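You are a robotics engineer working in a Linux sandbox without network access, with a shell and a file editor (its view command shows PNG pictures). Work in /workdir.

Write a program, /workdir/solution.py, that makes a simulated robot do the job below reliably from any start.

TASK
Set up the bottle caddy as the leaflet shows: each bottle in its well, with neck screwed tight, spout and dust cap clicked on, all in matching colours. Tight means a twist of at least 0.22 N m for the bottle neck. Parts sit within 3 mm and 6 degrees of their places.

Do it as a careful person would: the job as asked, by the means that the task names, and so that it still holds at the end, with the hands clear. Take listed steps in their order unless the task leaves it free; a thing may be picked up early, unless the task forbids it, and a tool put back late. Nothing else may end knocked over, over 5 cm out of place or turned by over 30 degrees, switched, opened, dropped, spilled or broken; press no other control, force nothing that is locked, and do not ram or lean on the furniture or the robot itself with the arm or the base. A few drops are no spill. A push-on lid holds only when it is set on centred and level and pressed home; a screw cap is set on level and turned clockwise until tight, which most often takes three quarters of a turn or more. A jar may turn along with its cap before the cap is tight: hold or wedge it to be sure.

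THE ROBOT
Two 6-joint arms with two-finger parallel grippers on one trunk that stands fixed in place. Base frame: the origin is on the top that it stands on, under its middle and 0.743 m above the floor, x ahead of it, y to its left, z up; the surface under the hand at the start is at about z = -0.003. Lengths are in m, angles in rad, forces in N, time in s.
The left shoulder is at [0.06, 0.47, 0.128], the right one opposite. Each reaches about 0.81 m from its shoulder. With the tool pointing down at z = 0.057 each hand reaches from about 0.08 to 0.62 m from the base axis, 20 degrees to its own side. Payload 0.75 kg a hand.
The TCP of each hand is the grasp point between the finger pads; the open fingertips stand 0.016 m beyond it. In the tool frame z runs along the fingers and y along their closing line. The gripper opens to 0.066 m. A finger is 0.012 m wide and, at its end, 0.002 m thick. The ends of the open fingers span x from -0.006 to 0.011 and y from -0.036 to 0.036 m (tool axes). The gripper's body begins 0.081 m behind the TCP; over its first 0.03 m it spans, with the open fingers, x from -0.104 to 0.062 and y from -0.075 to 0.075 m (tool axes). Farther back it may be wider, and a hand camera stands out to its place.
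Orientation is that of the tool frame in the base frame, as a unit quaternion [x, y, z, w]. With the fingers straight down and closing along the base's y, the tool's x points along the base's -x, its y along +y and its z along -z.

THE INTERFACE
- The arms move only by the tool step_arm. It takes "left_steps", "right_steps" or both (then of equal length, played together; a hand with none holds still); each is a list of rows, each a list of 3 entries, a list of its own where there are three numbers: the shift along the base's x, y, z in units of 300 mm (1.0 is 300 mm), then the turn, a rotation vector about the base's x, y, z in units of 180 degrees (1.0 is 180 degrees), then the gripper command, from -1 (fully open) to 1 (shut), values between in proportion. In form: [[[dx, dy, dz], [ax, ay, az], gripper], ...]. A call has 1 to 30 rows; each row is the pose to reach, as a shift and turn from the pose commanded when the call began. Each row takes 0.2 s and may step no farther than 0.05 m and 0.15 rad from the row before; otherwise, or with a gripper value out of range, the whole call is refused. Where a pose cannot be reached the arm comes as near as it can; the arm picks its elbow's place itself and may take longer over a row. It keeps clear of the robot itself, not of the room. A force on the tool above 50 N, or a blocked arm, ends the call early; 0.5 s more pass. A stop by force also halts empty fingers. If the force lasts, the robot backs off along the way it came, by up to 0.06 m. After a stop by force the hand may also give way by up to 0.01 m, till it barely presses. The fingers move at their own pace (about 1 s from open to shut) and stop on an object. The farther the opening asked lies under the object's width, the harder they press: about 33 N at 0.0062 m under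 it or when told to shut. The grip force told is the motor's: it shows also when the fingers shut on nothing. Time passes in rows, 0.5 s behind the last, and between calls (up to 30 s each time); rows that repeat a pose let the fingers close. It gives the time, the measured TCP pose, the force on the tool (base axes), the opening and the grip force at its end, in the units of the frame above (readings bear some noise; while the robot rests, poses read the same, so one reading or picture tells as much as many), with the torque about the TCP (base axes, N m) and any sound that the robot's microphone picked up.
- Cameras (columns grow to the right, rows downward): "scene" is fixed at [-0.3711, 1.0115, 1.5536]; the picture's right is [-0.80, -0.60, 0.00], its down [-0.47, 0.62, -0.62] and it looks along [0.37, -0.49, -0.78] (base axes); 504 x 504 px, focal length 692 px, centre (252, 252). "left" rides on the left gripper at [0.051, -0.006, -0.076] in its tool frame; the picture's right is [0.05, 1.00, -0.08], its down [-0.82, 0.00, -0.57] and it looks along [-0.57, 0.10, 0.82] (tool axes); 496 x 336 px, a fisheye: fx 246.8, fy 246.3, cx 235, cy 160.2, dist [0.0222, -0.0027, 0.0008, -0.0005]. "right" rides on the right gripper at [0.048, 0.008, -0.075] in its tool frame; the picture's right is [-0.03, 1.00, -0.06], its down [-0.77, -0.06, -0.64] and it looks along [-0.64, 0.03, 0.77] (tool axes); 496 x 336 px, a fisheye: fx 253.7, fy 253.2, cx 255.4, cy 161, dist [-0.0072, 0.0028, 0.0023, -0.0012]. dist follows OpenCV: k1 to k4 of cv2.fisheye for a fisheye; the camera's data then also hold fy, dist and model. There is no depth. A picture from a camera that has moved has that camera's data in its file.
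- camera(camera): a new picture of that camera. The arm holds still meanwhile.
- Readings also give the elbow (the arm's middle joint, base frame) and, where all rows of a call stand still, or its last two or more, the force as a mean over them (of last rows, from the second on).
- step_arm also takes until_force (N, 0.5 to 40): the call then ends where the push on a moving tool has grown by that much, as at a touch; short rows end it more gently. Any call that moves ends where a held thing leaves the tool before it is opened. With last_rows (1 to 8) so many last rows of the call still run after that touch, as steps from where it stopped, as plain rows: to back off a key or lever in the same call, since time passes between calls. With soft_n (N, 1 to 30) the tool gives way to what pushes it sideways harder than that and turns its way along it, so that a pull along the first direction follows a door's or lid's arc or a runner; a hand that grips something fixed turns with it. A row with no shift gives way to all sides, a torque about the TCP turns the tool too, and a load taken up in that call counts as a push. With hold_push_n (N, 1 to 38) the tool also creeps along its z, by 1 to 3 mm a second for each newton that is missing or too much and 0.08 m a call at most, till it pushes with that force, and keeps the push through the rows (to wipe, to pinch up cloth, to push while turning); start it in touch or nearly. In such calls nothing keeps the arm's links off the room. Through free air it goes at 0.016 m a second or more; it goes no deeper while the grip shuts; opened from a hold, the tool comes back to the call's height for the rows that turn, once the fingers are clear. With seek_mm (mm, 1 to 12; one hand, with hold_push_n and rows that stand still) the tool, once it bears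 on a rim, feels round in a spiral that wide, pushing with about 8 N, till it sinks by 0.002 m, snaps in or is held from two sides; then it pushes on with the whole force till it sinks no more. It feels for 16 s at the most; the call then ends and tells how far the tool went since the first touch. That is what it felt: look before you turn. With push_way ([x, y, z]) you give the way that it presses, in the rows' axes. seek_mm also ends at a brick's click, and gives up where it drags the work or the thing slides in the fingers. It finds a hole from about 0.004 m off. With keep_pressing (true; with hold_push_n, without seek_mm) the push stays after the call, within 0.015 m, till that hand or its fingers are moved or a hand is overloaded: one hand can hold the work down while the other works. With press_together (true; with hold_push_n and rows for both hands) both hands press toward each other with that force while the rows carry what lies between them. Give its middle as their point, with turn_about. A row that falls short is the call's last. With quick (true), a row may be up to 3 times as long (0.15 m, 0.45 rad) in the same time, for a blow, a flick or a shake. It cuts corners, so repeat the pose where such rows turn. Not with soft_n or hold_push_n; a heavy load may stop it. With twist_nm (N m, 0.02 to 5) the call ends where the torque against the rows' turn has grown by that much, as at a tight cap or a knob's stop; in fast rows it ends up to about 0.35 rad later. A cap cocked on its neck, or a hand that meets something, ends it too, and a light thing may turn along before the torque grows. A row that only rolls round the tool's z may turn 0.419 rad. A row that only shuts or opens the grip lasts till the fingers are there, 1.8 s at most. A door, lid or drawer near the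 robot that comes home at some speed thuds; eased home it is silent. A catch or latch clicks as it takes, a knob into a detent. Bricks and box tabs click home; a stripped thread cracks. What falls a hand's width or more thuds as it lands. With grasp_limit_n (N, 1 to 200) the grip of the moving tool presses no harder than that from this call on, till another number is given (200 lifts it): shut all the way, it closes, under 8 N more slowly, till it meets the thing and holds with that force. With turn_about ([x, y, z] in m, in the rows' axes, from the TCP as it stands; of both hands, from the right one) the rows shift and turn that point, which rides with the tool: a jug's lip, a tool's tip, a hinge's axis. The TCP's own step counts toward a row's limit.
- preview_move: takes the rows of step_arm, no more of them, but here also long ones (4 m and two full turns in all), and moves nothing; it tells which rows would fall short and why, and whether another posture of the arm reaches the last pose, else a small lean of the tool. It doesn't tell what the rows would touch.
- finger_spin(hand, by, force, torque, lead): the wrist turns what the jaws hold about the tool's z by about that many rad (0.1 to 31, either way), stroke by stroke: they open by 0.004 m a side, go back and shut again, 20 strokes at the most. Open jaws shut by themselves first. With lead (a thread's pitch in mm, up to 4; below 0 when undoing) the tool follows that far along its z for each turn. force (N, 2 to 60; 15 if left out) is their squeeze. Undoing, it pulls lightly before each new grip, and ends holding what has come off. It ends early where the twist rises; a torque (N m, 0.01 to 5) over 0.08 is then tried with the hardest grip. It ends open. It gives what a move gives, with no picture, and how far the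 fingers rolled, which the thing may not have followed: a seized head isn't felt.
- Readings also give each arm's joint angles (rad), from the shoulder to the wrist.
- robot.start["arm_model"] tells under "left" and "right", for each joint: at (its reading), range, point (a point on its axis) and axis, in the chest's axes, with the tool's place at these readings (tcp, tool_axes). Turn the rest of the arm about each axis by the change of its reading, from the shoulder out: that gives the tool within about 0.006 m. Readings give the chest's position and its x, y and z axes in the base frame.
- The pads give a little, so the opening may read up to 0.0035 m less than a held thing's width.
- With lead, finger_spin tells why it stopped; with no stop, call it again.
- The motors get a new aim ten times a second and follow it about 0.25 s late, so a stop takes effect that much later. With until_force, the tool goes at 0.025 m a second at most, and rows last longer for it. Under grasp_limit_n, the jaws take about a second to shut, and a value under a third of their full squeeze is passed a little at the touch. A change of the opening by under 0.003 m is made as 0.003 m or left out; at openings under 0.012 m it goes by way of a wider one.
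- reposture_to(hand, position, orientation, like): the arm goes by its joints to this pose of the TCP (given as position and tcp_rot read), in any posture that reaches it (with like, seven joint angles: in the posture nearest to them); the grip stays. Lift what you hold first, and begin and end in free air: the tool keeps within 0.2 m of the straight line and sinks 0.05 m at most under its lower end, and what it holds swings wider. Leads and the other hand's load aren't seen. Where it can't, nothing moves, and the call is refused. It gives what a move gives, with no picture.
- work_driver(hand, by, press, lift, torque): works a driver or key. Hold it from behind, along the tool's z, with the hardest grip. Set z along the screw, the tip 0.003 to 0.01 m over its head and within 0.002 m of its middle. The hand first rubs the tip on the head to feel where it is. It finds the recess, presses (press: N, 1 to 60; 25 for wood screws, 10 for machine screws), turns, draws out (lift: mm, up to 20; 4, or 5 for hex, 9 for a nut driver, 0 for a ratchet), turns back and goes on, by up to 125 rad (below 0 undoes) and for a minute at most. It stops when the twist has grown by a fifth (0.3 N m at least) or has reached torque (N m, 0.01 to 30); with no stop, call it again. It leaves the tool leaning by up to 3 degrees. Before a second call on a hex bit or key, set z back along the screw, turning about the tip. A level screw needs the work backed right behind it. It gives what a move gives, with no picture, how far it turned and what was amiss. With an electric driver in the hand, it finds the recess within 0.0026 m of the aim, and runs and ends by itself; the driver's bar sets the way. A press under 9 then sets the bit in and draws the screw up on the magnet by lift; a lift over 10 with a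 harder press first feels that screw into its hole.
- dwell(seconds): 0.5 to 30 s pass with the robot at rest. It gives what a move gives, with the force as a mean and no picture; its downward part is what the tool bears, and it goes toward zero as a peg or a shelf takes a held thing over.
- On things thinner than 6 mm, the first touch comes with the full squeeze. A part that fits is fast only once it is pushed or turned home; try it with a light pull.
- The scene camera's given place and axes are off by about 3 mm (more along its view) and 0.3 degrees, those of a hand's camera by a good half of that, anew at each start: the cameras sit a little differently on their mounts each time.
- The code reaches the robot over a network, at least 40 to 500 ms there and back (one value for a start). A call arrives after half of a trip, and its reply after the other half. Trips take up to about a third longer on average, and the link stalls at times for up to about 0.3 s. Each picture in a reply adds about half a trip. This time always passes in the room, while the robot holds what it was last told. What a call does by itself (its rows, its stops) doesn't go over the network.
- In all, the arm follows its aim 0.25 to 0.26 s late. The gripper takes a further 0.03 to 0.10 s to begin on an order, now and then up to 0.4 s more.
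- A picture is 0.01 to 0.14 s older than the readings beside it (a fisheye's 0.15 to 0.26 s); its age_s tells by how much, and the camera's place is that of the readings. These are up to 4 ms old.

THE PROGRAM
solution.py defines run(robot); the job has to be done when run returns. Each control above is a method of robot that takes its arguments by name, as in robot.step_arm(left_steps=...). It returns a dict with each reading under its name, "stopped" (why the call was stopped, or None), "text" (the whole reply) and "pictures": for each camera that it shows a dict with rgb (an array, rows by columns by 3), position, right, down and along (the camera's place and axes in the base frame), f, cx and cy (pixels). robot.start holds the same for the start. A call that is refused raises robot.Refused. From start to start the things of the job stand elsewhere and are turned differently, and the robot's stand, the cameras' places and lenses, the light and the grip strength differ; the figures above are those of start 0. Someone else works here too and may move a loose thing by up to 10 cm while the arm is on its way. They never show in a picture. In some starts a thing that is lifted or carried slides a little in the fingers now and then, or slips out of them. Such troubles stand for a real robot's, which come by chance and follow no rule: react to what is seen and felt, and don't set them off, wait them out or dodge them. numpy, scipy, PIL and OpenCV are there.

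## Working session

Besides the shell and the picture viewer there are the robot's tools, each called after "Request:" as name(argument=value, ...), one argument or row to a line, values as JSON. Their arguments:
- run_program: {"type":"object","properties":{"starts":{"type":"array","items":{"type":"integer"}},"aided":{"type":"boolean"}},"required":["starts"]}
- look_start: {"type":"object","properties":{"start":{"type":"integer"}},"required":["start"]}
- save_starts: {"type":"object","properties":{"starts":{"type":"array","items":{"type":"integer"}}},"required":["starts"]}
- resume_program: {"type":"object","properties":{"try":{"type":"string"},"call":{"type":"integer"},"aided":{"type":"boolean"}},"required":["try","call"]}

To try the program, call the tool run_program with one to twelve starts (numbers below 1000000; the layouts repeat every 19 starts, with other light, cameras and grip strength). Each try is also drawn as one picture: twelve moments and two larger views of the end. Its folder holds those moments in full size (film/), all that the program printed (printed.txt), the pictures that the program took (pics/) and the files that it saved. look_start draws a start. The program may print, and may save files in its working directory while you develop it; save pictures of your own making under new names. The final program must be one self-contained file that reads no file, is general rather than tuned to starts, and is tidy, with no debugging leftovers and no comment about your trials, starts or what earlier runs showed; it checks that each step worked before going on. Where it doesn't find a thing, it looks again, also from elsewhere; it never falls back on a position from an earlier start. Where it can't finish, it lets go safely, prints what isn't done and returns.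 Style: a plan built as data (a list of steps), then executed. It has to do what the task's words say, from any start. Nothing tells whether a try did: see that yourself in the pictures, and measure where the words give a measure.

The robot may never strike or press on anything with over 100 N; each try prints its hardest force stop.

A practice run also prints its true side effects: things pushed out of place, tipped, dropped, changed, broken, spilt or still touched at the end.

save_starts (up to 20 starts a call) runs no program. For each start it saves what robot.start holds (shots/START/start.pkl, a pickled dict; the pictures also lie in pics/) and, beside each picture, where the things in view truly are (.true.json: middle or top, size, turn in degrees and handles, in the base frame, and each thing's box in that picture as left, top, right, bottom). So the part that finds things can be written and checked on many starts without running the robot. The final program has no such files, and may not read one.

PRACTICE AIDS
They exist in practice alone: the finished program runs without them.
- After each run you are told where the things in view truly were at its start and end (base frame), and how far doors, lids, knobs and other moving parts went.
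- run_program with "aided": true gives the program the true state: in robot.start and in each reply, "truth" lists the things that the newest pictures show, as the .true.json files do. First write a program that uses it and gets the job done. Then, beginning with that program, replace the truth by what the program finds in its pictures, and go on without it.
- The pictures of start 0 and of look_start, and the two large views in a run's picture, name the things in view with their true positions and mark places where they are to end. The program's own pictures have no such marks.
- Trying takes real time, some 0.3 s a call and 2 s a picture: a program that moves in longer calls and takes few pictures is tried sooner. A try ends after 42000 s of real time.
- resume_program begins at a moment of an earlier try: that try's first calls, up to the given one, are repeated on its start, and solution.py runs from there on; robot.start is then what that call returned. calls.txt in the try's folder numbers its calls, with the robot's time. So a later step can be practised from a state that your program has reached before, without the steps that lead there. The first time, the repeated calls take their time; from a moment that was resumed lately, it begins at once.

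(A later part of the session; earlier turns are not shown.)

```bash
cd /workdir && ls && wc -l src/*.py && cat src/00_head.py src/10_geom.py src/15_shapes.py src/20_arm.py
```

```text
build.py
det.sh
dev_tail.py
dv.py
exp
lib0.py
nt.sh
pics
py
runs
sh.sh
shots
solution.py
src
start0
sub.py
v
    31 src/00_head.py
    77 src/10_geom.py
   197 src/15_shapes.py
   312 src/20_arm.py
    92 src/30_view.py
    94 src/40_calib.py
   103 src/45_sight.py
   124 src/55_parts.py
   286 src/57_room.py
   114 src/60_hands.py
   163 src/65_grips.py
   149 src/70_handling.py
   144 src/80_job.py
    49 src/90_plan.py
  1935 total
"""Sets up the bottle caddy: bottles, necks, spouts, dust caps and the jigger, in the leaflet's order.

The hand cameras first survey the table. Those pictures calibrate the arms and give a model of the
furniture and the parts. Each step of PLAN is then planned in that model, guided by close-up
pictures, and checked before the next one begins.
"""
import itertools
from collections import Counter, namedtuple
from contextlib import suppress
from functools import cached_property

import cv2
import numpy as np
from numpy.linalg import inv as inverse
from scipy.optimize import linear_sum_assignment
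from scipy.sparse import coo_matrix
from scipy.sparse.csgraph import connected_components, dijkstra
from scipy.spatial import ConvexHull
from scipy.spatial.transform import Rotation

MM, DEG = 1e-3, np.pi / 180
X, Y, Z = np.eye(3)
COLOURS = ("green", "orange", "red", "yellow")


class Setback(Exception):
    """A step did not work out; it may be tried again."""


class Surprise(Setback):
    """Something lies otherwise than the step was planned for, and it is known how."""
# ---------------------------------------------------------------- geometry
# A pose is a 4 x 4 matrix; most functions also take stacks of them.

def length(v):
    return np.linalg.norm(v, axis=-1)


def unit(v):
    v = np.asarray(v, float)
    return v / (length(v)[..., None] + 1e-12)


def dot(a, b):
    return np.sum(a * b, axis=-1)


def heading(angle):
    return np.stack([np.cos(angle), np.sin(angle), np.zeros(np.shape(angle))], -1)


def pose(rotation, position):
    shape = np.broadcast_shapes(np.shape(rotation)[:-2], np.shape(position)[:-1])
    out = np.zeros(shape + (4, 4))
    out[..., :3, :3], out[..., :3, 3], out[..., 3, 3] = rotation, position, 1
    return out


def shift(vector):
    return pose(np.eye(3), np.asarray(vector, float))


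def turn(axis, angle=1.0):
    vector = np.asarray(axis, float) * np.asarray(angle, float)[..., None]
    matrix = Rotation.from_rotvec(vector.reshape(-1, 3)).as_matrix()
    return pose(matrix.reshape(vector.shape + (3,)), np.zeros(3))


def frame(z, y, position):
    """The pose whose z axis is z and whose y axis is as near to y as can be."""
    z, y = np.broadcast_arrays(unit(z), y)
    x = unit(np.cross(y, z))
    return pose(np.stack([x, np.cross(z, x), z], -1), position)


def carry(a, points):
    """Points given in the frame a, in the frame that a is given in."""
    return points @ np.swapaxes(a[..., :3, :3], -1, -2) + (a[..., None, :3, 3] if np.ndim(points) > 1 else a[..., :3, 3])


def nudged(a, step):
    """The pose a, shifted and turned along its own axes by a 6-vector."""
    return a @ shift(step[..., :3]) @ turn(step[..., 3:])


def gap(a, b):
    """Shift and rotation vector, in base axes, that lead from pose b to pose a."""
    spin = a[..., :3, :3] @ np.swapaxes(b[..., :3, :3], -1, -2)
    return a[..., :3, 3] - b[..., :3, 3], Rotation.from_matrix(spin).as_rotvec()


def between(a, b, count):
    """Poses along the straight way from a to b, both included."""
    move, spin = gap(b, a)
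    share = np.linspace(0, 1, count)
    return pose(turn(spin, share)[:, :3, :3] @ a[:3, :3], a[:3, 3] + share[:, None] * move)


def solve(residuals, start, spread, scales, noise):
    """Robust Gauss-Newton. Each unknown has a prior of 0 +- spread; residuals gives one row a measurement."""
    x = np.array(start, float)
    for scale in scales:
        miss = residuals(x)
        weight = 1 / (1 + dot(miss, miss) / scale ** 2)[:, None] / noise
        slope = np.stack([((residuals(x + d) - miss) * weight).ravel() / 1e-6 for d in np.eye(len(x)) * 1e-6], 1)
        normal = slope.T @ slope + np.diag(1 / np.square(spread))
        x -= np.linalg.solve(normal, slope.T @ (miss * weight).ravel() + x / np.square(spread))
    return x
# ---------------------------------------------------------------- shapes
# A shape is a set of convex pieces, in mm at the nominal size. A piece runs between two level sections;
# a section is a rounded rectangle: x, y, z of its middle, the straight half sides a, b and the radius r.

COMPASS = heading(np.arange(24) * 15 * DEG)
FINE_COMPASS, MID_COMPASS = heading((np.arange(73) + [[0], [0.5]]) * 5 * DEG)


def section(z, r=0, a=0, b=0, x=0, y=0):
    return [x, y, z, a, b, r]


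def lathe(*profile, x=0):
    """The pieces of a round thing, from pairs of height and radius."""
    return [[section(*low, x=x), section(*high, x=x)] for low, high in zip(profile, profile[1:]) if high[0] > low[0]]


def block(a, b, low, high, r=0, x=0, y=0):
    return [[section(z, r, a - r, b - r, x, y) for z in (low, high)]]


def breadth(sections, ways):
    """How far each section stands out along each level direction."""
    return sections[..., :2] @ ways[:, :2].T + sections[..., 3:5] @ np.abs(ways[:, :2]).T + sections[..., 5:]


def rim(sections, ways):
    """The point of each section that stands out farthest along its direction."""
    return sections[..., :3] + sections[..., 3:] * np.sign(ways) + sections[..., 5:] * ways


def spaced(corners, step):
    """Evenly spaced points along a line through the corners, each with the line's direction."""
    run = np.append(0, np.cumsum(length(np.diff(corners, axis=0))))
    count = max(1, round(run[-1] / step))
    marks = (np.arange(count)[:, None] + [0.5, 0.4, 0.6]) * run[-1] / count
    points = np.stack([np.interp(marks, run, column) for column in np.transpose(corners)], -1)
    return np.hstack([points[:, 0], unit(points[:, 2] - points[:, 1])])


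def entry(planes, eye, rays, grown=0.0):
    """How far each ray runs till it enters each convex piece; infinite where it misses."""
    height, rate = planes[..., :3] @ eye + planes[..., 3] - grown, planes[..., :3] @ rays.T + 1e-12
    reach = -height[..., None] / rate
    near, far = np.where(rate < 0, reach, 0).max(1), np.where(rate > 0, reach, np.inf).min(1)
    return np.where(near < far, near, np.inf)


class Shape:
    """Coloured and plain pieces, and the creases that show besides their outlines."""

    def __init__(self, coloured=(), plain=(), creases=(), step=3.0):
        self.pieces, self.step = np.array([*coloured, *plain], float) * MM, step * MM
        self.folds = np.reshape(creases, (-1, 6)) * MM
        self.coloured = np.arange(len(self.pieces)) < len(coloured)
        low, high = self.pieces[:, 0], self.pieces[:, 1]
        flare = (breadth(high, COMPASS) - breadth(low, COMPASS)) / (high - low)[:, 2:3]
        walls = np.dstack([COMPASS - flare[..., None] * Z, flare * low[:, 2:3] - breadth(low, COMPASS)])
        ends = [[[0, 0, -1, bottom], [0, 0, 1, -top]] for bottom, top in self.pieces[:, :, 2]]
        self.planes = np.hstack([walls / length(walls[..., :3])[..., None], ends])
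        sections = np.unique(self.pieces.reshape(-1, 6), axis=0)
        rings = [spaced(rim(ring, MID_COMPASS), self.step) for ring in [*sections, *self.folds]]
        self.rings, self.creases = np.vstack(rings), sum(len(ring) for ring in rings[len(sections):])
        self.slant = 1 / np.hypot(1, np.abs(flare).max(1))
        self.points = np.vstack([rim(ring, MID_COMPASS[4::9]) for ring in sections])
        self.height, self.radius = sections[:, 2].max(), breadth(sections, COMPASS).max()

    def distance(self, points):
        low, high, z = self.pieces[:, 0], self.pieces[:, 1], points[:, 2:]
        level = low + (high - low) * np.clip((z - low[:, 2]) / (high - low)[:, 2], 0, 1)[..., None]
        out = np.abs(points[:, None, :2] - level[..., :2]) - level[..., 3:5]
        aside = (length(out.clip(0)) + out.max(-1).clip(None, 0) - level[..., 5]) * self.slant
        over = np.maximum(low[:, 2] - z, z - high[:, 2])
        return (np.hypot(aside.clip(0), over.clip(0)) + np.maximum(aside, over).clip(None, 0)).min(1)

    def edges(self, eye):
        """Points and directions on all lines that may be edges as seen from the eye; the creases come last."""
        low, high = self.pieces[:, 0], self.pieces[:, 1]
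        level = low + (high - low) * (eye[2] - low[:, 2:3]) / (high - low)[:, 2:3]
        piece, k = np.nonzero(np.diff(breadth(level, FINE_COMPASS) > FINE_COMPASS @ eye))
        return np.vstack([spaced(ends, self.step) for ends in rim(self.pieces[piece], MID_COMPASS[k, None])] + [self.rings])


WELLS, RING, WELL_FLOOR, WELL_RIM = -150 + 78 * np.arange(4), 155.6, 18.2, 42.3  # along the caddy, and heights
BEHIND_LABEL = 1  # the labels on their fronts make the wells lie this far behind the middle of their outlines
PEGS = (-79.5, -26.5, 26.5, 79.5)
LABELS = [piece for side in (-23.85, 23.85)
          for piece in block(0.1, 21.15, 9, 79.7, x=side) + block(21.15, 0.1, 9, 79.7, y=side)]
SHAPES = {
    "bottle": Shape(LABELS, block(23.85, 23.85, 0, 86.8) + [[section(86.8, 0, 23.85, 23.85), section(93, 0, 19.5, 19.5)]]
                    + lathe((93, 18.9), (106.4, 18.9)), [section(106.4, 17.65)], 4),
    "neck": Shape(lathe((0, 23.6), (16.2, 23.65), (16.2, 22.75), (23, 18.5), (30, 13.3), (36, 11.8), (46.5, 11.2)), [],
                  [section(46.5, 8.35), section(16.2, 22.95)]),
    "spout": Shape(lathe((0, 7.1), (1, 7.95), (11.6, 7.95), (11.6, 11.8), (22.2, 11.8), (24, 8)),
                   lathe((24, 4.95), (38, 4.8), (53.6, 3.15)), [section(22.2, 11.8), section(53.6, 2.3)], 2),
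    "cap": Shape(lathe((0, 8.3), (30.5, 7.45), (33.8, 6.25)), [], [section(33.8, 6.25), section(0, 8.3), section(0, 5.7)], 2),
    "jigger": Shape(lathe((0, 17.9), (34, 7.4), (86, 20.8)), [], [section(86, 20.4)]),
    "caddy": Shape([], block(195, 44.5, 2.2, 16.2, 9) + [[section(16.2, 9, 186, 35.5), section(WELL_FLOOR, 7.5, 186, 35.5)]]
                   + [block(33, 33, WELL_FLOOR, WELL_RIM, x=x)[0] for x in WELLS] + lathe((WELL_FLOOR, 22.6), (29, 22.6), x=RING),
                   [section(WELL_RIM, 0, 33, 33, x) for x in WELLS] + [section(29, r, x=RING) for r in (19.1, 22.6)], 6),
    **{kind: Shape([], block(104, 24.6, 0, 13.5, 6) + [lathe((13.5, r), (top, r), x=x)[0] for x in PEGS],
                   [section(top, 0.7 * r, x=x) for x in PEGS] + [section(13.5, 6, 98, 18.6)], 7)
       for kind, r, top in (("peg rack", 2.6, 28), ("socket rack", 12.3, 21))},
}

# In mm: how high each part's foot ends over the caddy's floor, how deep it then sits in or on what takes it, how
# much higher it rests till it is fastened, and how far off centre it may be let go. Then how often one grip can set
# it on without its working loose.
Seat = namedtuple("Seat", "height depth loose play tries")
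SEATS = {"bottle": Seat(0, 24.3, 0, 6, 10), "neck": Seat(95, 11.4, 5, 3, 4), "spout": Seat(129.2, 12, 1.4, 6, 4),
         "cap": Seat(153, 29.8, 1.4, 6, 1), "jigger": Seat(0, 11, 0, 6, 10)}


def stacked(*kinds):
    """These parts, fitted together, as one shape."""
    pieces = np.vstack([SHAPES[kind].pieces / MM + section(SEATS[kind].height) for kind in kinds])
    coloured = np.concatenate([SHAPES[kind].coloured for kind in kinds])
    return Shape(pieces[coloured], pieces[~coloured], SHAPES[kinds[-1]].folds / MM + section(SEATS[kinds[-1]].height))


def squashed(shape, share):
    """A round, coloured shape, pressed oval along y by this share of its width."""
    oval = np.diag([1, 1, 1, 1, 1, 1 - share]) + 0.85 * share * np.outer(np.eye(6)[5], np.eye(6)[3])
    return Shape(shape.pieces / MM @ oval, [], shape.folds / MM @ oval, 2)


BASES = {"neck": SHAPES["bottle"], "spout": stacked("bottle", "neck"), "cap": stacked("bottle", "neck", "spout")}


class Thing:
    """A shape at a pose. A part has its foot at the origin and its axis along z."""

    def __init__(self, kind, colour, place, size=1.0, shape=None):
        self.kind, self.colour, self.pose, self.size, self.shape = kind, colour, place, size, shape or SHAPES[kind]

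    def __str__(self):
        return f"{self.colour} {self.kind}"

    def at(self, place):
        return Thing(self.kind, self.colour, place, self.size, self.shape)

    def local(self, points):
        return carry(inverse(self.pose), points) / self.size

    def world(self, points):
        return carry(self.pose, points * self.size)

    @property
    def height(self):
        return self.shape.height * self.size

    @property
    def axis(self):
        return self.pose[:3, 2]

    @property
    def centre(self):
        return self.pose[:3, 3] + self.axis * self.height / 2

    @property
    def reach(self):
        return np.hypot(self.shape.radius * self.size, self.height / 2)

    @property
    def bottom(self):
        return self.world(self.shape.rings[:, :3])[:, 2].min()

    def spheres(self):
        """Spheres (x, y, z, radius) that roughly fill a part."""
        radius = min(self.shape.radius, self.shape.height / 2)
        heights = np.linspace(0.7 * radius, self.shape.height - radius, 4)
        return np.column_stack([self.world(np.outer(heights, Z)), np.full(4, radius * self.size)])

    def entry(self, eye, rays, grown=0.0):
        return entry(self.shape.planes, self.local(eye), rays @ self.pose[:3, :3], grown) * self.size

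    def lies_under(self, point):
        return self.entry(point, -Z[None]).min() < np.inf


def clearances(points, radii, things, far=0.04):
    """The least gap between each set of spheres and each thing; big spheres keep a margin of their own."""
    count, radii = points.shape[-2], np.broadcast_to(1.15 * radii, points.shape[:-1]).ravel()
    flat, gaps = points.reshape(-1, 3), np.full((len(things), len(radii) // count), far)
    least, most = np.ascontiguousarray([flat.T - radii - far, flat.T + radii + far])
    for thing, own in zip(things, gaps):
        corners = thing.world(thing.shape.points)
        near = np.flatnonzero(least[2] < corners[:, 2].max())
        for k in (1, 0):
            near = near[(least[k, near] < corners[:, k].max()) & (most[k, near] > corners[:, k].min())]
        if len(near):
            np.minimum.at(own, near // count, thing.shape.distance(thing.local(flat[near])) * thing.size - radii[near])
    return gaps.T.reshape(points.shape[:-2] + (len(things),))


def clearance(points, radii, things, far=0.04):
    return clearances(points, radii, things, far).min(-1)
# ---------------------------------------------------------------- arms

UPPER_ARM, FOREARM, HAND = np.array([0.05955, 0.0, 0.3]), 0.3, 0.19974
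FULL_OPENING = 0.066
BRUSH, TOUCH = 7.0, 11.0  # N: upward forces that the joints' friction seldom and never explains
LEVEL_FIRST = np.array([1, 1, 0.45])  # how much a miss along x, y and z counts
JOINT_PLAY = np.array([2.7, 10.8, 6.0, 2.0, 2.4, 3.3]) * 1e-3  # how far friction lets a joint trail its aim
< truncated lines 346-372 >
...uments):
        try:
            reply = getattr(self.robot, control)(**arguments)
        except self.robot.Refused as refusal:
            raise Setback(f"{control} was refused: {refusal}") from refusal
        if "left_position" in reply:
            self.reading = reply
        if "snap" in reply["text"] and self.workpiece and self.workpiece.kind in ("spout", "cap"):
            self.clicked.add(self.workpiece)
        return reply

    @property
    def snapped(self):
        return self.workpiece in self.clicked


class Arm:
    """One arm. Joint angles and poses are the true ones: the readings plus the calibrated offsets."""

    def __init__(self, link, side):
        self.link, self.side, self.sign = link, side, 1 if side == "left" else -1
        self.shoulder = np.add(link.reading["chest position"], link.reading["arm_model"][side]["point"][1]).round(3)
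        self.offset, self.footing = np.zeros(6), np.zeros(3)  # errors of the joint readings and the shoulder's place
        self.opening, self.shunned = FULL_OPENING, []  # shunned are the tool poses at which something went wrong
        self.load = self.hold = self.match = None  # the part in the hand, its pose in the tool frame and that pose's score
        self.span = 0.0  # how wide it was when it was taken
        self.told_mount = inverse(self.read_pose()) @ camera_pose(link.reading["pictures"][side])
        self.mount, self.balance = self.told_mount, np.ones(3, np.float32)
        self.meant = self.aim = self.joints  # where the arm is to be, and what the motors were told for that
        self.lead, self.trim = np.zeros((2, 6))  # what the aim holds against friction, and against errors seen

    def start_anew(self):
        """Commands the arm to stay where it is, so that the motors' aim is known exactly from here on."""
        self.meant, self.lead, self.trim = self.joints, np.zeros(6), np.zeros(6)
        self.aim = self.aim_for(self.meant)
        told = shift(-self.footing) @ self.tool(self.aim)
        with suppress(Setback):
            self.link("reposture_to", hand=self.side, position=told[:3, 3].tolist(), like=self.read("joint angles").tolist(),
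                      orientation=Rotation.from_matrix(told[:3, :3]).as_quat().tolist())

    def read(self, name):
        return np.array(self.link.reading[f"{self.side}_{name}"])

    def read_pose(self):
        return pose(Rotation.from_quat(self.read("tcp_rot")).as_matrix(), self.read("position"))

    def read_joints(self):
        told = np.delete(self.read("joint angles"), 2) * [-self.sign, 1, 1, -self.sign, 1, -self.sign]
        solved = self.joints_for(shift(self.footing) @ self.read_pose())
        return (told + solved) / 2 if np.abs(told - solved).max() < 0.02 else told

    @property
    def joints(self):
        return self.read_joints() + self.offset

    @property
    def pose(self):
        return self.tool(self.joints)

    @property
    def width(self):
        return float(self.read("gripper_width"))

    @property
    def holds_on(self):
        return self.load is not None and self.width > 4 * MM

    @property
    def has_slipped(self):
        """Whether the fingers have lost their load, or hold it only by a narrower place than at first."""
        return self.load is not None and (self.width < self.span - 5 * MM or not self.holds_on)

    @property
    def support(self):
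        return self.read("force")[2]

    @property
    def twist(self):
        """The torque against a clockwise turn of the tool, in N m."""
        return -self.read("moment") @ self.read_pose()[:3, 2]

    def links(self, q):
        """Poses of the upper arm, forearm, wrist and tool."""
        upper = shift(self.shoulder + self.footing) @ turn(Z, q[..., 0]) @ turn(Y, q[..., 1])
        fore = upper @ shift(UPPER_ARM) @ turn(Y, q[..., 2])
        wrist = fore @ shift(Z * FOREARM) @ turn(Z, q[..., 3]) @ turn(Y, q[..., 4])
        return upper, fore, wrist, wrist @ turn(Z, q[..., 5]) @ shift(Z * HAND)

    def tool(self, q):
        return self.links(q)[3]

    def bulk(self, q, opening, *loads):
        """Middles and radii of the spheres that fill the arm, the hand and what it holds."""
        upper, fore, _, tool = self.links(q)
        parts = [(upper, UPPER_BULK), (fore, FORE_BULK), (tool, np.vstack([hand_bulk(opening), *loads]))]
        return (np.concatenate([carry(link, spheres[:, :3]) for link, spheres in parts], -2),
                np.concatenate([spheres[:, 3] for _, spheres in parts]))

    def joints_for(self, tool):
        """Elbow-up joint angles; out of reach the elbow is straight, which lies beyond its limit."""
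        wrist = tool[..., :3, 3] - HAND * tool[..., :3, 2] - self.shoulder - self.footing
        span, upper = length(wrist), length(UPPER_ARM)
        waist = np.arctan2(wrist[..., 1], wrist[..., 0])
        slope = np.arctan2(length(wrist[..., :2]), wrist[..., 2])
        rise = np.arccos(np.clip((upper ** 2 + span ** 2 - FOREARM ** 2) / (2 * upper * span), -1, 1))
        fore = slope + np.arccos(np.clip((FOREARM ** 2 + span ** 2 - upper ** 2) / (2 * FOREARM * span), -1, 1))
        lean = slope - rise - np.arctan2(UPPER_ARM[0], UPPER_ARM[2])
        m = turn(Y, -fore) @ turn(Z, -waist) @ tool
        return np.stack([waist, lean, fore - lean, np.arctan2(m[..., 1, 2], m[..., 0, 2]),
                         np.arccos(np.clip(m[..., 2, 2], -1, 1)), np.arctan2(m[..., 2, 1], -m[..., 2, 0])], -1)

    def within_reach(self, tool):
        """The pose, drawn toward the shoulder as far as the arm's length demands."""
        wrist = tool[..., :3, 3] - HAND * tool[..., :3, 2] - self.shoulder - self.footing
        return shift(unit(wrist) * (0.6005 - length(wrist)).clip(None, 0)[..., None]) @ tool

    def leeway(self, q):
        """How far, in rad, the joints are from their limits, the wrist from the waist and the hand from the forearm."""
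        out = FOREARM * np.sin(q[..., 1] + q[..., 2]) + UPPER_ARM[2] * np.sin(q[..., 1]) + UPPER_ARM[0] * np.cos(q[..., 1])
        fold = np.arccos(-0.73 * np.sin(q[..., 4]) * np.cos(q[..., 5]) - 0.68 * np.cos(q[..., 4]))
        return np.min([(q - JOINT_LOW).min(-1), (JOINT_HIGH - q).min(-1), 4 * (out - 0.1), fold - 0.55], 0)

    def route(self, start, goal, room, margin=15 * MM):
        """A path of joint angles to the goal on which room(q) keeps the margin, or as much as its ends have."""
        ends, rng = np.array([start, goal]), np.random.default_rng(0)
        cramped, lever = room(ends) - 2 * MM, np.array([0.5, 0.5, 0.4, 0.2, 0.2, 0.1])

        def passable(a, b):
            way = np.linspace(a, b, 3 + int(length((b - a) * lever) / 0.02))
            wanted = (cramped + 0.15 * (length((way[:, None] - ends) * lever) - 0.02).clip(0)).min(1)
            return (room(way) > np.minimum(margin, wanted)).all()

        if passable(*ends):
            return ends[1:]
        lifted = [self.joints_for(shift(Z * lift) @ self.tool(ends)) for lift in (0.04, 0.08, 0.13, 0.2)]
        random = np.linspace(*ends, 240) + rng.normal([0, -0.15, -0.1, 0, 0, 0], 0.25, (240, 6)) * rng.uniform(0.4, 2, (240, 1))
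        nodes = np.vstack([*lifted, random])
        nodes = np.vstack([ends, nodes[(self.leeway(nodes) > 0) & (room(nodes) > 1.5 * margin)]])
        cost, checked = length((nodes[:, None] - nodes) * lever) + 0.05, set()
        for _ in range(900):
            before = dijkstra(cost, indices=1, return_predecessors=True)[1]
            way = [0]
            while way[-1] not in (1, -9999):
                way.append(before[way[-1]])
            if way[-1] != 1:
                break
            for a, b in set(zip(way, way[1:])) - checked:
                if not passable(nodes[a], nodes[b]):
                    cost[a, b] = cost[b, a] = 0
                    cost[[a, b]] *= 1.01
                    break
                checked.add((a, b))
            else:
                return nodes[way[1:]]
        raise Setback(f"the {self.side} arm has no free way")

    def jacobian(self, q, tip):
        """How a point of the tool frame shifts and turns with each joint."""
        return np.hstack(gap(self.tool(q + np.eye(6) * 1e-6) @ shift(tip), self.tool(q) @ shift(tip))).T / 1e-6

    def aim_for(self, q):
        """The aim that holds the arm's weight at these joint angles."""
        upper, fore, _, tool = self.links(q[..., None, :] + np.eye(7, 6) * 1e-6)
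        energy = 7.8 * upper[..., 2, :] @ [0.02, 0, 0.2, 1] + 7.4 * fore[..., 2, :] @ [0, 0, 0.17, 1]
        energy += 7.8 * tool[..., 2, :] @ [0, 0, -0.13, 1]
        return q - self.offset + self.trim + JOINT_DROOP * (energy[..., :6] - energy[..., 6:]) / 1e-6

    def send(self, aims, **options):
        """Runs the motors through these aims, one row each."""
        for first in range(0, len(aims), 25):
            batch = np.array(aims[first:first + 25])
            moves, spins = gap(self.tool(batch), self.tool(self.aim))
            grip = float(np.clip(1 - 2 * self.opening / FULL_OPENING, -1, 1))
            rows = [[(m / 0.3).tolist(), (s / np.pi).tolist(), grip] for m, s in zip(moves, spins)]
            reply = self.link("step_arm", **{f"{self.side}_steps": rows}, **options)
            self.aim = batch[-1]
            if reply["stopped"] or "out of reach" in reply["text"]:
                self.start_anew()
                raise Setback(f"the {self.side} arm did not get there: {reply['stopped'] or 'out of reach'}")

    def check_free(self):
        if self.support > TOUCH + 2:
            self.start_anew()
            raise Setback(f"the {self.side} hand has met something")

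    def glide(self, path, pace=1.0, free=True, **options):
        """Follows a path of joint angles, easing in and out, with each aim ahead by the joint's play."""
        path = np.vstack([self.meant, path])
        path = np.vstack([np.linspace(a, b, 2 + int(np.abs(b - a).max() / 0.05))[:-1]
                          for a, b in zip(path, path[1:])] + [path[-1]])
        tools = self.tool(path)
        moves, spins = gap(tools[1:], tools[:-1])
        rows = np.max([length(moves) / 0.036, length(spins) / 0.115, np.abs(np.diff(path, axis=0)).max(1) / 0.18], 0)
        way = np.append(0, np.cumsum(rows + 1e-9))
        for count in itertools.count(2):
            k = np.arange(count)
            speed = np.minimum(pace, np.minimum(0.35 * (k + 1), 0.04 * 2.2 ** np.minimum(k[::-1], 9)))
            if speed.sum() >= way[-1]:
                break
        marks = np.append(0, np.cumsum(speed)) / speed.sum() * way[-1]
        stops = np.stack([np.interp(marks, way, column) for column in path.T], 1)
        aims = self.aim_for(stops[1:])
        for aim, step in zip(aims, np.diff(stops, axis=0)):
            self.lead = np.clip(self.lead + 4 * step, -JOINT_PLAY, JOINT_PLAY)
            aim += self.lead
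        self.meant = path[-1]
        self.send([*aims, aims[-1]], **options)
        if free:
            self.check_free()
            self.trim += 0.4 * (self.meant - self.joints)
        note("        glide", count, (gap(self.pose, tools[-1])[0] / MM).round(1), ((self.joints - path[-1]) * 1e3).round(1))

    def line(self, goal, pace=0.5, free=True):
        """Takes the tool straight to a pose; free tells that it will touch nothing."""
        path = self.joints_for(between(self.tool(self.meant), self.within_reach(goal), 9))
        if self.leeway(path[1:]).min() < min(-0.1, self.leeway(path[0])) or np.abs(np.diff(path, axis=0)).max() > 0.5:
            raise Setback(f"the {self.side} arm cannot go straight to a pose")
        self.glide(path[1:], pace, free)

    def mend(self, miss, tip):
        """Moves a point of the tool frame by about this much, with the joints that have least play."""
        ease = np.array([0.4, 0.2, 0.4, 1, 1, 0])
        rates = self.jacobian(self.joints, tip)[:3] * ease * LEVEL_FIRST[:, None]
        wanted = 0.8 * miss.clip(-2.5 * MM, 2.5 * MM) * LEVEL_FIRST
        step = ease * (rates.T @ np.linalg.solve(rates @ rates.T + 1e-3 * np.eye(3), wanted))
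        self.trim += step
        self.send([self.aim + step])

    def settle(self, goal, tip=np.zeros(3)):
        """Goes to a nearby pose, then works off what is left at the tip."""
        goal = self.within_reach(goal)
        self.line(goal, 0.3)
        for _ in range(3):
            miss = carry(goal, tip) - carry(self.pose, tip)
            if length(miss * LEVEL_FIRST) < 0.9 * MM:
                break
            self.mend(miss, tip)
            self.check_free()
        note("        settle", _, ((carry(goal, tip) - carry(self.pose, tip)) / MM).round(1))

    def lower(self, goal, guided=np.inf):
        """Lowers the tool in short steps to a pose, or till it rests lightly on something.

        Down to the height over that pose from which the load is guided, its drift to the side is worked off.
        """
        asked, above = (self.tool(self.meant) - goal)[2, 3], (self.pose - goal)[2, 3]
        while above > MM and not self.link.snapped and self.support < TOUCH:
            for _ in range(2 if above > guided and self.support < BRUSH else 0):
                drift = ((self.pose - goal) @ self.hold)[:3, 3] * [1, 1, 0]
                if length(drift) > 1.2 * MM:
                    self.mend(-drift, self.hold[:3, 3])
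                    note("      drift", (drift / MM).round(1), (((self.pose - goal) @ self.hold)[:3, 3] / MM).round(1))
            asked -= np.clip(above, 2 * MM, 4 * MM)
            self.line(shift(Z * asked) @ goal, 0.15, free=False)
            above = (self.pose - goal)[2, 3]
            note("      lower", asked / MM, ((self.pose - goal)[:3, 3] / MM).round(1), self.read("force"))
            if above - asked > (2.5 * MM if self.support > BRUSH else 8 * MM):
                break
        for eased in asked + np.array([0.8, 1.8, 3, 5]) * MM:
            if self.support > BRUSH:
                self.line(shift(Z * eased) @ goal, 0.15, free=False)
                note("      eased", eased / MM, ((self.pose - goal)[:3, 3] / MM).round(1), self.read("force"))

    def push_till_snap(self):
        """Bears down harder and harder, keeping the tool over the same spot, and then eases off."""
        start = self.tool(self.meant)
        for _ in range(25):
            sunk = (start - self.pose)[2, 3]
            if self.link.snapped or sunk > 14 * MM or length(self.read("force")) > 43:
                break
            self.send([self.aim + self.joints_for(shift(-Z * (sunk + 3.5 * MM)) @ start) - self.joints])
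            note("      push", ((self.pose - start)[:3, 3] / MM).round(1), self.read("force"))
        self.send(np.linspace(self.aim, self.aim_for(self.joints), 4))
        self.meant, self.lead = self.joints, np.zeros(6)

    def grip(self, opening, **options):
        """Moves the fingers, with the joints at ease."""
        self.opening, lead, self.lead = opening, self.lead, np.zeros(6)
        self.send([self.aim - lead] * (6 if opening else 10), **options)
```

```bash
cd /workdir && cat src/30_view.py src/40_calib.py src/45_sight.py
```

```text
# ---------------------------------------------------------------- pictures

def wedge(*levels):
    """The planes round some rectangles, each given as z, least and most x, least and most y in mm."""
    corners = [[x, y, z] for z, *sides in levels for x in sides[:2] for y in sides[2:]]
    return np.resize(np.unique(ConvexHull(np.multiply(corners, MM)).equations.round(6), axis=0), (12, 4))


FINGER = np.array([wedge((16, -2, 9, 0, 2), (-30, -20, 21, 3, 21), (-62, -32, 32, 5, 33)),
                   wedge((-46, -24, 27, 20, 52), (-85, -24, 27, 5, 52)),
                   wedge((-77, -45, 20, -40, 80), (-105, -120, 20, -40, 80))])


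def camera_pose(picture):
    axes = np.column_stack([picture["right"], picture["down"], picture["along"]])
    return pose(Rotation.from_matrix(axes).as_matrix(), picture["position"])


class View:
    """A hand camera's picture, with the arm's state when it was taken."""

    def __init__(self, arm, picture):
        self.arm, self.rgb, self.width = arm, picture["rgb"], arm.width
        self.focal = np.array([picture["f"], picture["fy"]])
        self.centre = np.array([picture["cx"], picture["cy"]]) - 0.5
        self.lens = np.append(np.array(picture["dist"])[::-1], 1)
        self.reading = arm.joints_for(shift(arm.footing) @ camera_pose(picture) @ inverse(arm.told_mount))
        self.patches, self.load, self.hold = {}, arm.load, arm.hold
        self.place()

    def place(self):
        self.tool = self.arm.tool(self.reading + self.arm.offset)
        self.pose = self.tool @ self.arm.mount

    @property
    def eye(self):
        return self.pose[:3, 3]

    def pixels(self, local):
        """Where points given in the camera's frame show."""
        radius = length(local[..., :2]) + 1e-12
        angle = np.arctan2(radius, local[..., 2])
        bent = angle * np.polyval(self.lens, np.minimum(angle, 1.3) ** 2)
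        return local[..., :2] * (bent / radius)[..., None] * self.focal + self.centre

    def project(self, points):
        return self.pixels((points - self.eye) @ self.pose[:3, :3])

    def bearings(self, pixels):
        """Unit rays through pixels, in the camera's frame."""
        flat = (pixels - self.centre) / self.focal
        angle = bent = length(flat) + 1e-12
        for _ in range(4):
            angle = bent / np.polyval(self.lens, np.minimum(angle, 1.3) ** 2)
        return np.concatenate([flat * (np.sin(angle) / bent)[..., None], np.cos(angle)[..., None]], -1)

    def rays(self, pixels):
        return self.bearings(pixels) @ self.pose[:3, :3].T

    def in_field(self, pixels, margin=2):
        inside = ((pixels > margin) & (pixels < np.array(self.rgb.shape[1::-1]) - 1 - margin)).all(-1)
        return inside & (length((pixels - self.centre) / self.focal) < 1.04)

    def to_fingers(self, rays, grown=0.5 * MM):
        """How far each ray runs till it meets the camera's own gripper."""
        eye, rays = self.arm.mount[:3, 3], rays @ self.tool[:3, :3]
        return np.min([entry(FINGER, eye * mirror - Y * self.width / 2, rays * mirror, grown).min(0)
                       for mirror in ([1, 1, 1], [1, -1, 1])], 0)

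    def sees(self, points, things=(), grown=1.5 * MM):
        """Which points are in the picture, with neither the fingers nor these things in front of them."""
        rays, distance = unit(points - self.eye), length(points - self.eye)
        seen = self.in_field(self.project(points))
        seen[seen] = self.to_fingers(rays[seen]) > distance[seen]
        for thing in things:
            thing = thing.at(self.tool @ self.hold) if thing is self.load else thing
            near = seen & (length(np.cross(rays, thing.centre - self.eye)) < thing.reach)
            if near.any():
                seen[near] = thing.entry(self.eye, rays[near], grown).min(0) > distance[near]
        return seen

    def clear_mask(self):
        rows, columns = np.indices(self.rgb.shape[:2])[:, 2::4, 2::4]
        pixels = np.column_stack([columns.ravel(), rows.ravel()])
        clear = self.in_field(pixels, 0) & np.isinf(self.to_fingers(self.rays(pixels), 2 * MM))
        return np.kron(clear.reshape(rows.shape), np.ones((4, 4), np.uint8))

    def colours(self, pixels):
        """The white-balanced colours at any pixels, whole or not."""
        flat = np.resize(pixels.astype(np.float32), (pixels.size // 2048 + 1, 1024, 2))
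        found = cv2.remap(self.rgb, flat, None, cv2.INTER_LINEAR, borderMode=cv2.BORDER_REPLICATE)
        return found.reshape(-1, 3)[:pixels.size // 2].reshape(pixels.shape[:-1] + (3,)) * self.arm.balance
# ---------------------------------------------------------------- calibration

def match_features(views):
    """Picture number and bearing of every feature, and the pairs of features that look alike."""
    sift = cv2.SIFT_create(nfeatures=900, contrastThreshold=0.012, enable_precise_upscale=True)
    bearings, looks = [], []
    for view in views:
        keys, look = sift.detectAndCompute(cv2.cvtColor(view.rgb, cv2.COLOR_RGB2GRAY), view.clear_mask())
        look = np.zeros((0, 128), np.float32) if look is None else look
        bearings.append(view.bearings(np.array([key.pt for key in keys]).reshape(-1, 2)))
        looks.append(np.sqrt(look / (look.sum(1, keepdims=True) + 1e-9)))
    first = np.cumsum([0] + [len(look) for look in looks])
    pairs = []
    for i, j in itertools.combinations([k for k, look in enumerate(looks) if len(look) > 1], 2):
        unlike = 1 - looks[i] @ looks[j].T
        best, nearest = unlike.argmin(1), np.partition(unlike, 1, axis=1)
        good = np.flatnonzero((nearest[:, 0] < 0.6 * nearest[:, 1]) & (unlike.argmin(0)[best] == np.arange(len(best))))
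        pairs.append(np.column_stack([good + first[i], best[good] + first[j]]))
    return np.repeat(np.arange(len(views)), np.diff(first)), np.vstack(bearings), np.vstack(pairs)


def intersect(eyes, rays, track):
    """The point nearest to the rays of each track, and by what angle each ray misses its point."""
    across = np.eye(3) - rays[:, :, None] * rays[:, None, :]
    gather = coo_matrix((np.ones(len(track)), (track, np.arange(len(track))))).tocsr()
    normal = (gather @ across.reshape(-1, 9)).reshape(-1, 3, 3) + 1e-9 * np.eye(3)
    points = np.linalg.solve(normal, (gather @ dot(across, eyes[:, None]))[..., None])[..., 0]
    return points, unit(points[track] - eyes) - rays


def mount_from_fingertips(arm, views):
    """The camera's mount, shifted so that the corners of the open fingertips lie where the pictures show them."""
    view, inward = views[0], np.array([1, -1])
    tips = np.array([8.3, 0, 16]) * MM - np.outer(inward, Y) * (np.mean([v.width for v in views]) / 2 + 0.25 * MM)
    patch = np.stack(np.meshgrid(*[np.arange(-24, 24, 0.25)] * 2), -1)
    corners = []
    for expected, way in zip(view.pixels(carry(inverse(arm.told_mount), tips)), inward):
        grey = cv2.GaussianBlur(np.mean([v.colours(expected + patch).mean(2) for v in views], 0), (0, 0), 1)
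        finger = patch[grey < np.percentile(grey, [2, 70]).mean()]
        corners.append(expected + finger[np.argsort(finger @ [way, -1])[-6:]].mean(0))
    step = solve(lambda x: view.pixels(carry(inverse(shift(x) @ arm.told_mount), tips)) - corners,
                 np.zeros(3), [3 * MM] * 3, [100] * 3, 0.3)
    note("tips", (step / MM).round(1), (view.pixels(carry(inverse(shift(step) @ arm.told_mount), tips)) - corners).ravel().round(1))
    return shift(step) @ arm.told_mount


def calibrate(arms, views):
    """Finds the joint offsets and camera mounts under which the pictures agree. Returns the points seen."""
    source, bearings, pairs = match_features(views)
    owner = np.array([arms.index(view.arm) for view in views])
    readings = np.array([view.reading for view in views])
    spread = np.tile(np.r_[np.array([0.7, 0.7, 0.7, 4, 3, 3]) * DEG, [0.05 * MM] * 3, [0.3 * DEG] * 3, [2 * MM] * 3], 2)
    mounts = [mount_from_fingertips(arm, [view for view in views if view.arm is arm]) for arm in arms]

    def sights(x, features):
        cameras = np.empty((len(views), 4, 4))
        for k, (arm, own) in enumerate(zip(arms, x.reshape(2, 15))):
            tools = shift(own[12:] - arm.footing) @ arm.tool(readings[owner == k] + own[:6])
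            cameras[owner == k] = nudged(tools, own[6:12]) @ mounts[k]
        cameras = cameras[source[features]]
        return cameras[:, :3, 3], dot(cameras[:, :3, :3], bearings[features, None])

    def skew_miss(x):
        (eye_a, ray_a), (eye_b, ray_b) = sights(x, pairs[:, 0]), sights(x, pairs[:, 1])
        base = unit(eye_b - eye_a)
        side_a, side_b = np.cross(base, ray_a), np.cross(base, ray_b)
        return (dot(side_a, ray_b) / np.sqrt(dot(side_a, side_a) + dot(side_b, side_b) + 1e-9))[:, None]

    def agreeing(x, limit):
        points, miss = intersect(*sights(x, pairs.ravel()), np.arange(pairs.size) // 2)
        return pairs[(length(miss).reshape(-1, 2).max(1) < limit) & (length(points) < 2)]

    x = np.zeros(30)
    pairs = agreeing(x, 8 * DEG)
    x = solve(skew_miss, x, spread, np.geomspace(0.08, 0.003, 12), 0.004)
    pairs = agreeing(x, 0.006)
    label = connected_components(coo_matrix((np.ones(len(pairs)), pairs.T), (len(source),) * 2), directed=False)[1]
    features = np.unique(pairs)
    for limit in (0.03, 0.008, 0.005):
        track = np.unique(label[features], return_inverse=True)[1]
        features = features[length(intersect(*sights(x, features), track)[1]) < limit]
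        features = features[np.bincount(label[features])[label[features]] > 1]
        if len(features) < 300:
            raise Setback("the pictures show too little to calibrate the arms")
        track = np.unique(label[features], return_inverse=True)[1]
        x = solve(lambda x: intersect(*sights(x, features), track)[1], x, spread, [0.003] * 2, 0.003)
    for arm, own, mount in zip(arms, x.reshape(2, 15), mounts):
        arm.meant = arm.meant + own[:6] - arm.offset
        arm.offset, arm.mount, arm.footing = own[:6], nudged(np.eye(4), own[6:12]) @ mount, own[12:]
    for view in views:
        view.place()
    points, miss = intersect(*sights(x, features), track)
    note("calib", len(pairs), (owner[source[pairs[:, 0]]] != owner[source[pairs[:, 1]]]).sum(), len(features), np.median(length(miss)) * 230, "\n", (x.reshape(2, 15) / np.r_[[DEG] * 6, [MM] * 3, [DEG] * 3, [MM] * 3]).round(2))
    return points[np.bincount(track) > 2]
# ---------------------------------------------------------------- fitting shapes to pictures

# Hue and its leeway in degrees, and the saturations between which a colour begins to count.
TINTS = {"green": (108, 30, 0.15, 0.5), "orange": (27, 11, 0.35, 0.85), "red": (-5, 14, 0.25, 0.65),
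         "yellow": (47, 11, 0.35, 0.85), "copper": (14, 16, 0.35, 0.75), "walnut": (18, 14, 0.1, 0.35),
         "beech": (26, 9, 0.2, 0.6), "white": (0, 999, 0.4, 0.05)}
Edges = namedtuple("Edges", "view points pixels normals coloured")


def likeness(rgb, colour):
    """From 0 to 1, how much these white-balanced pixels look like the colour."""
    hue, leeway, pale, vivid = TINTS[colour]
    hsv = cv2.cvtColor(rgb.astype(np.float32).reshape(1, -1, 3), cv2.COLOR_RGB2HSV).reshape(rgb.shape)
    off = np.abs((hsv[..., 0] - hue + 180) % 360 - 180) / leeway
    return np.exp(-off ** 3) * ((hsv[..., 1] - pale) / (vivid - pale)).clip(0, 1) * ((hsv[..., 2] - 15) / 30).clip(0, 1)


def hiders(thing, others):
    """Those of the others that can hide the thing. A cap is not hidden by the spout that sticks in it."""
    return [other for other in others if thing.kind != "cap" or other.colour != thing.colour]


def outline(thing, view, others):
    """The edges of the thing that the view should show. Normals point away from the coloured side."""
    shape, eye = thing.shape, thing.local(view.eye)
    lines = shape.edges(eye)
    crease = np.arange(len(lines))[::-1] < shape.creases
    seen = entry(shape.planes, eye, unit(lines[:, :3] - eye), -0.4 * MM).min(0) > length(lines[:, :3] - eye)
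    points, ways, crease = lines[seen, :3], lines[seen, 3:], crease[seen]
    aside = unit(np.cross(points - eye, ways)) * MM

    def beside(offset):
        """0 for nothing, 1 for a plain and 2 for a coloured piece, so many mm to the side of each point."""
        hit = entry(shape.planes, eye, unit(points + offset * aside - eye))
        return np.isfinite(hit.min(0)) * (1 + shape.coloured[hit.argmin(0)])

    behind, ahead = beside(-0.45), beside(0.45)
    aside[ahead > behind] *= -1
    coloured = (behind == 2) != (ahead == 2)
    keep = np.where(coloured, beside(-2.5 * length(eye) / view.focal[0] / MM) == 2, (behind != ahead) | crease)
    keep[keep] = view.sees(thing.world(points[keep]), hiders(thing, others))
    cells = np.column_stack([unit(points - eye) * length(eye - Z * shape.height / 2) // (0.6 * shape.step), coloured, crease])
    keep = np.flatnonzero(keep)[np.unique(cells[keep], axis=0, return_index=True)[1]]  # lines behind each other count once
    for other in (other for other in others if other.colour == thing.colour and other.shape.coloured.any()):
        coloured &= np.isinf(other.entry(view.eye, unit(thing.world(points) - view.eye), MM)[other.shape.coloured]).all(0)
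    pixels, along, out = [view.project(thing.world((points + step)[keep])) for step in (0, ways * 1e-4, aside)]
    normals = unit(along - pixels)[:, ::-1] * [1, -1]
    normals *= np.sign(dot(normals, out - pixels))[:, None]
    return Edges(view, points[keep], pixels, normals, coloured[keep])


def feel(edges, colour, reach):
    """How many pixels along each normal the picture's edge lies, and from 0 to 1 how distinct it is."""
    steps = np.arange(-int(2 * reach) - 4, int(2 * reach) + 5) / 2
    line = edges.pixels[:, None] + steps[:, None] * edges.normals[:, None]
    along = edges.normals[:, None, ::-1] * [0.7, -0.7]
    strip = edges.view.colours(np.array([line - along, line + along])).mean(0)
    change = length(strip[:, 5:-1] + strip[:, 4:-2] - strip[:, 2:-4] - strip[:, 1:-5]) / (strip.mean((1, 2))[:, None] + 30)
    like = likeness(strip, colour)
    strength = np.where(edges.coloured[:, None], 2.6 * np.sqrt(change * (like[:, :-6] - like[:, 6:]).clip(0)), 1.6 * change)
    peak = (change[:, 1:-1] >= change[:, :-2]) & (change[:, 1:-1] > change[:, 2:])
    strength = strength[:, 1:-1] * peak
    rows, best = np.arange(len(strip)), (strength * (1 - 0.6 * (steps[4:-4] / reach) ** 2)).argmax(1)
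    before, at, after = [change[rows, best + k] for k in range(3)]
    fine = ((after - before) / (4 * at - 2 * before - 2 * after + 1e-9)).clip(-0.5, 0.5)
    return steps[4 + best] + fine / 2, strength[rows, best].clip(0, 1)


def fit(thing, views, others, spread, reaches=(8, 4, 2, 1), axes=np.eye(3)):
    """Moves the thing till its edges meet those in the pictures, looking so many mm far in each round.

    spread is how sure its pose is: mm along and degrees about the axes, then percent of its size.
    Returns the moved thing and the share of its outline that the pictures confirm.
    """
    pivot, x, score = pose(axes, thing.centre), np.zeros(7), 0.0
    spread, hung = np.multiply(spread, [MM] * 3 + [DEG] * 3 + [0.01]) + 1e-7, inverse(pivot) @ thing.pose

    def moved(x):
        return Thing(thing.kind, thing.colour, nudged(pivot, x[:6]) @ hung, thing.size * (1 + x[6]), thing.shape)

    def misses(x):
        guess = moved(x)
        return np.concatenate([(dot(e.view.project(guess.world(e.points)) - e.pixels, e.normals) - offset)
                               for e, offset, _ in felt])[:, None]

    for reach in reaches:
        outlines = [e for e in (outline(moved(x), view, others) for view in views) if len(e.points) > 4]
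        if not outlines:
            return thing, 0.0
        spans = [max(2.0, reach * MM * e.view.focal[0] / length(thing.centre - e.view.eye)) for e in outlines]
        felt = [(e, *feel(e, thing.colour, span)) for e, span in zip(outlines, spans)]
        strength = np.concatenate([s for _, _, s in felt])
        x = solve(misses, x, spread, np.mean(spans) * np.array([1.0, 0.45]), 0.6 * np.mean(spans) / (strength[:, None] + 1e-3))
    coloured = np.concatenate([e.coloured for e in outlines]) + 0.3
    return moved(x), (coloured * strength / (1 + (misses(x)[:, 0] / 1.1) ** 4)).sum() / (coloured.sum() + 8)


def best_of(matches):
    return max(matches, key=lambda match: match[1])


def leading(matches, count):
    return [thing for thing, _ in sorted(matches, key=lambda match: -match[1])[:count]]
```

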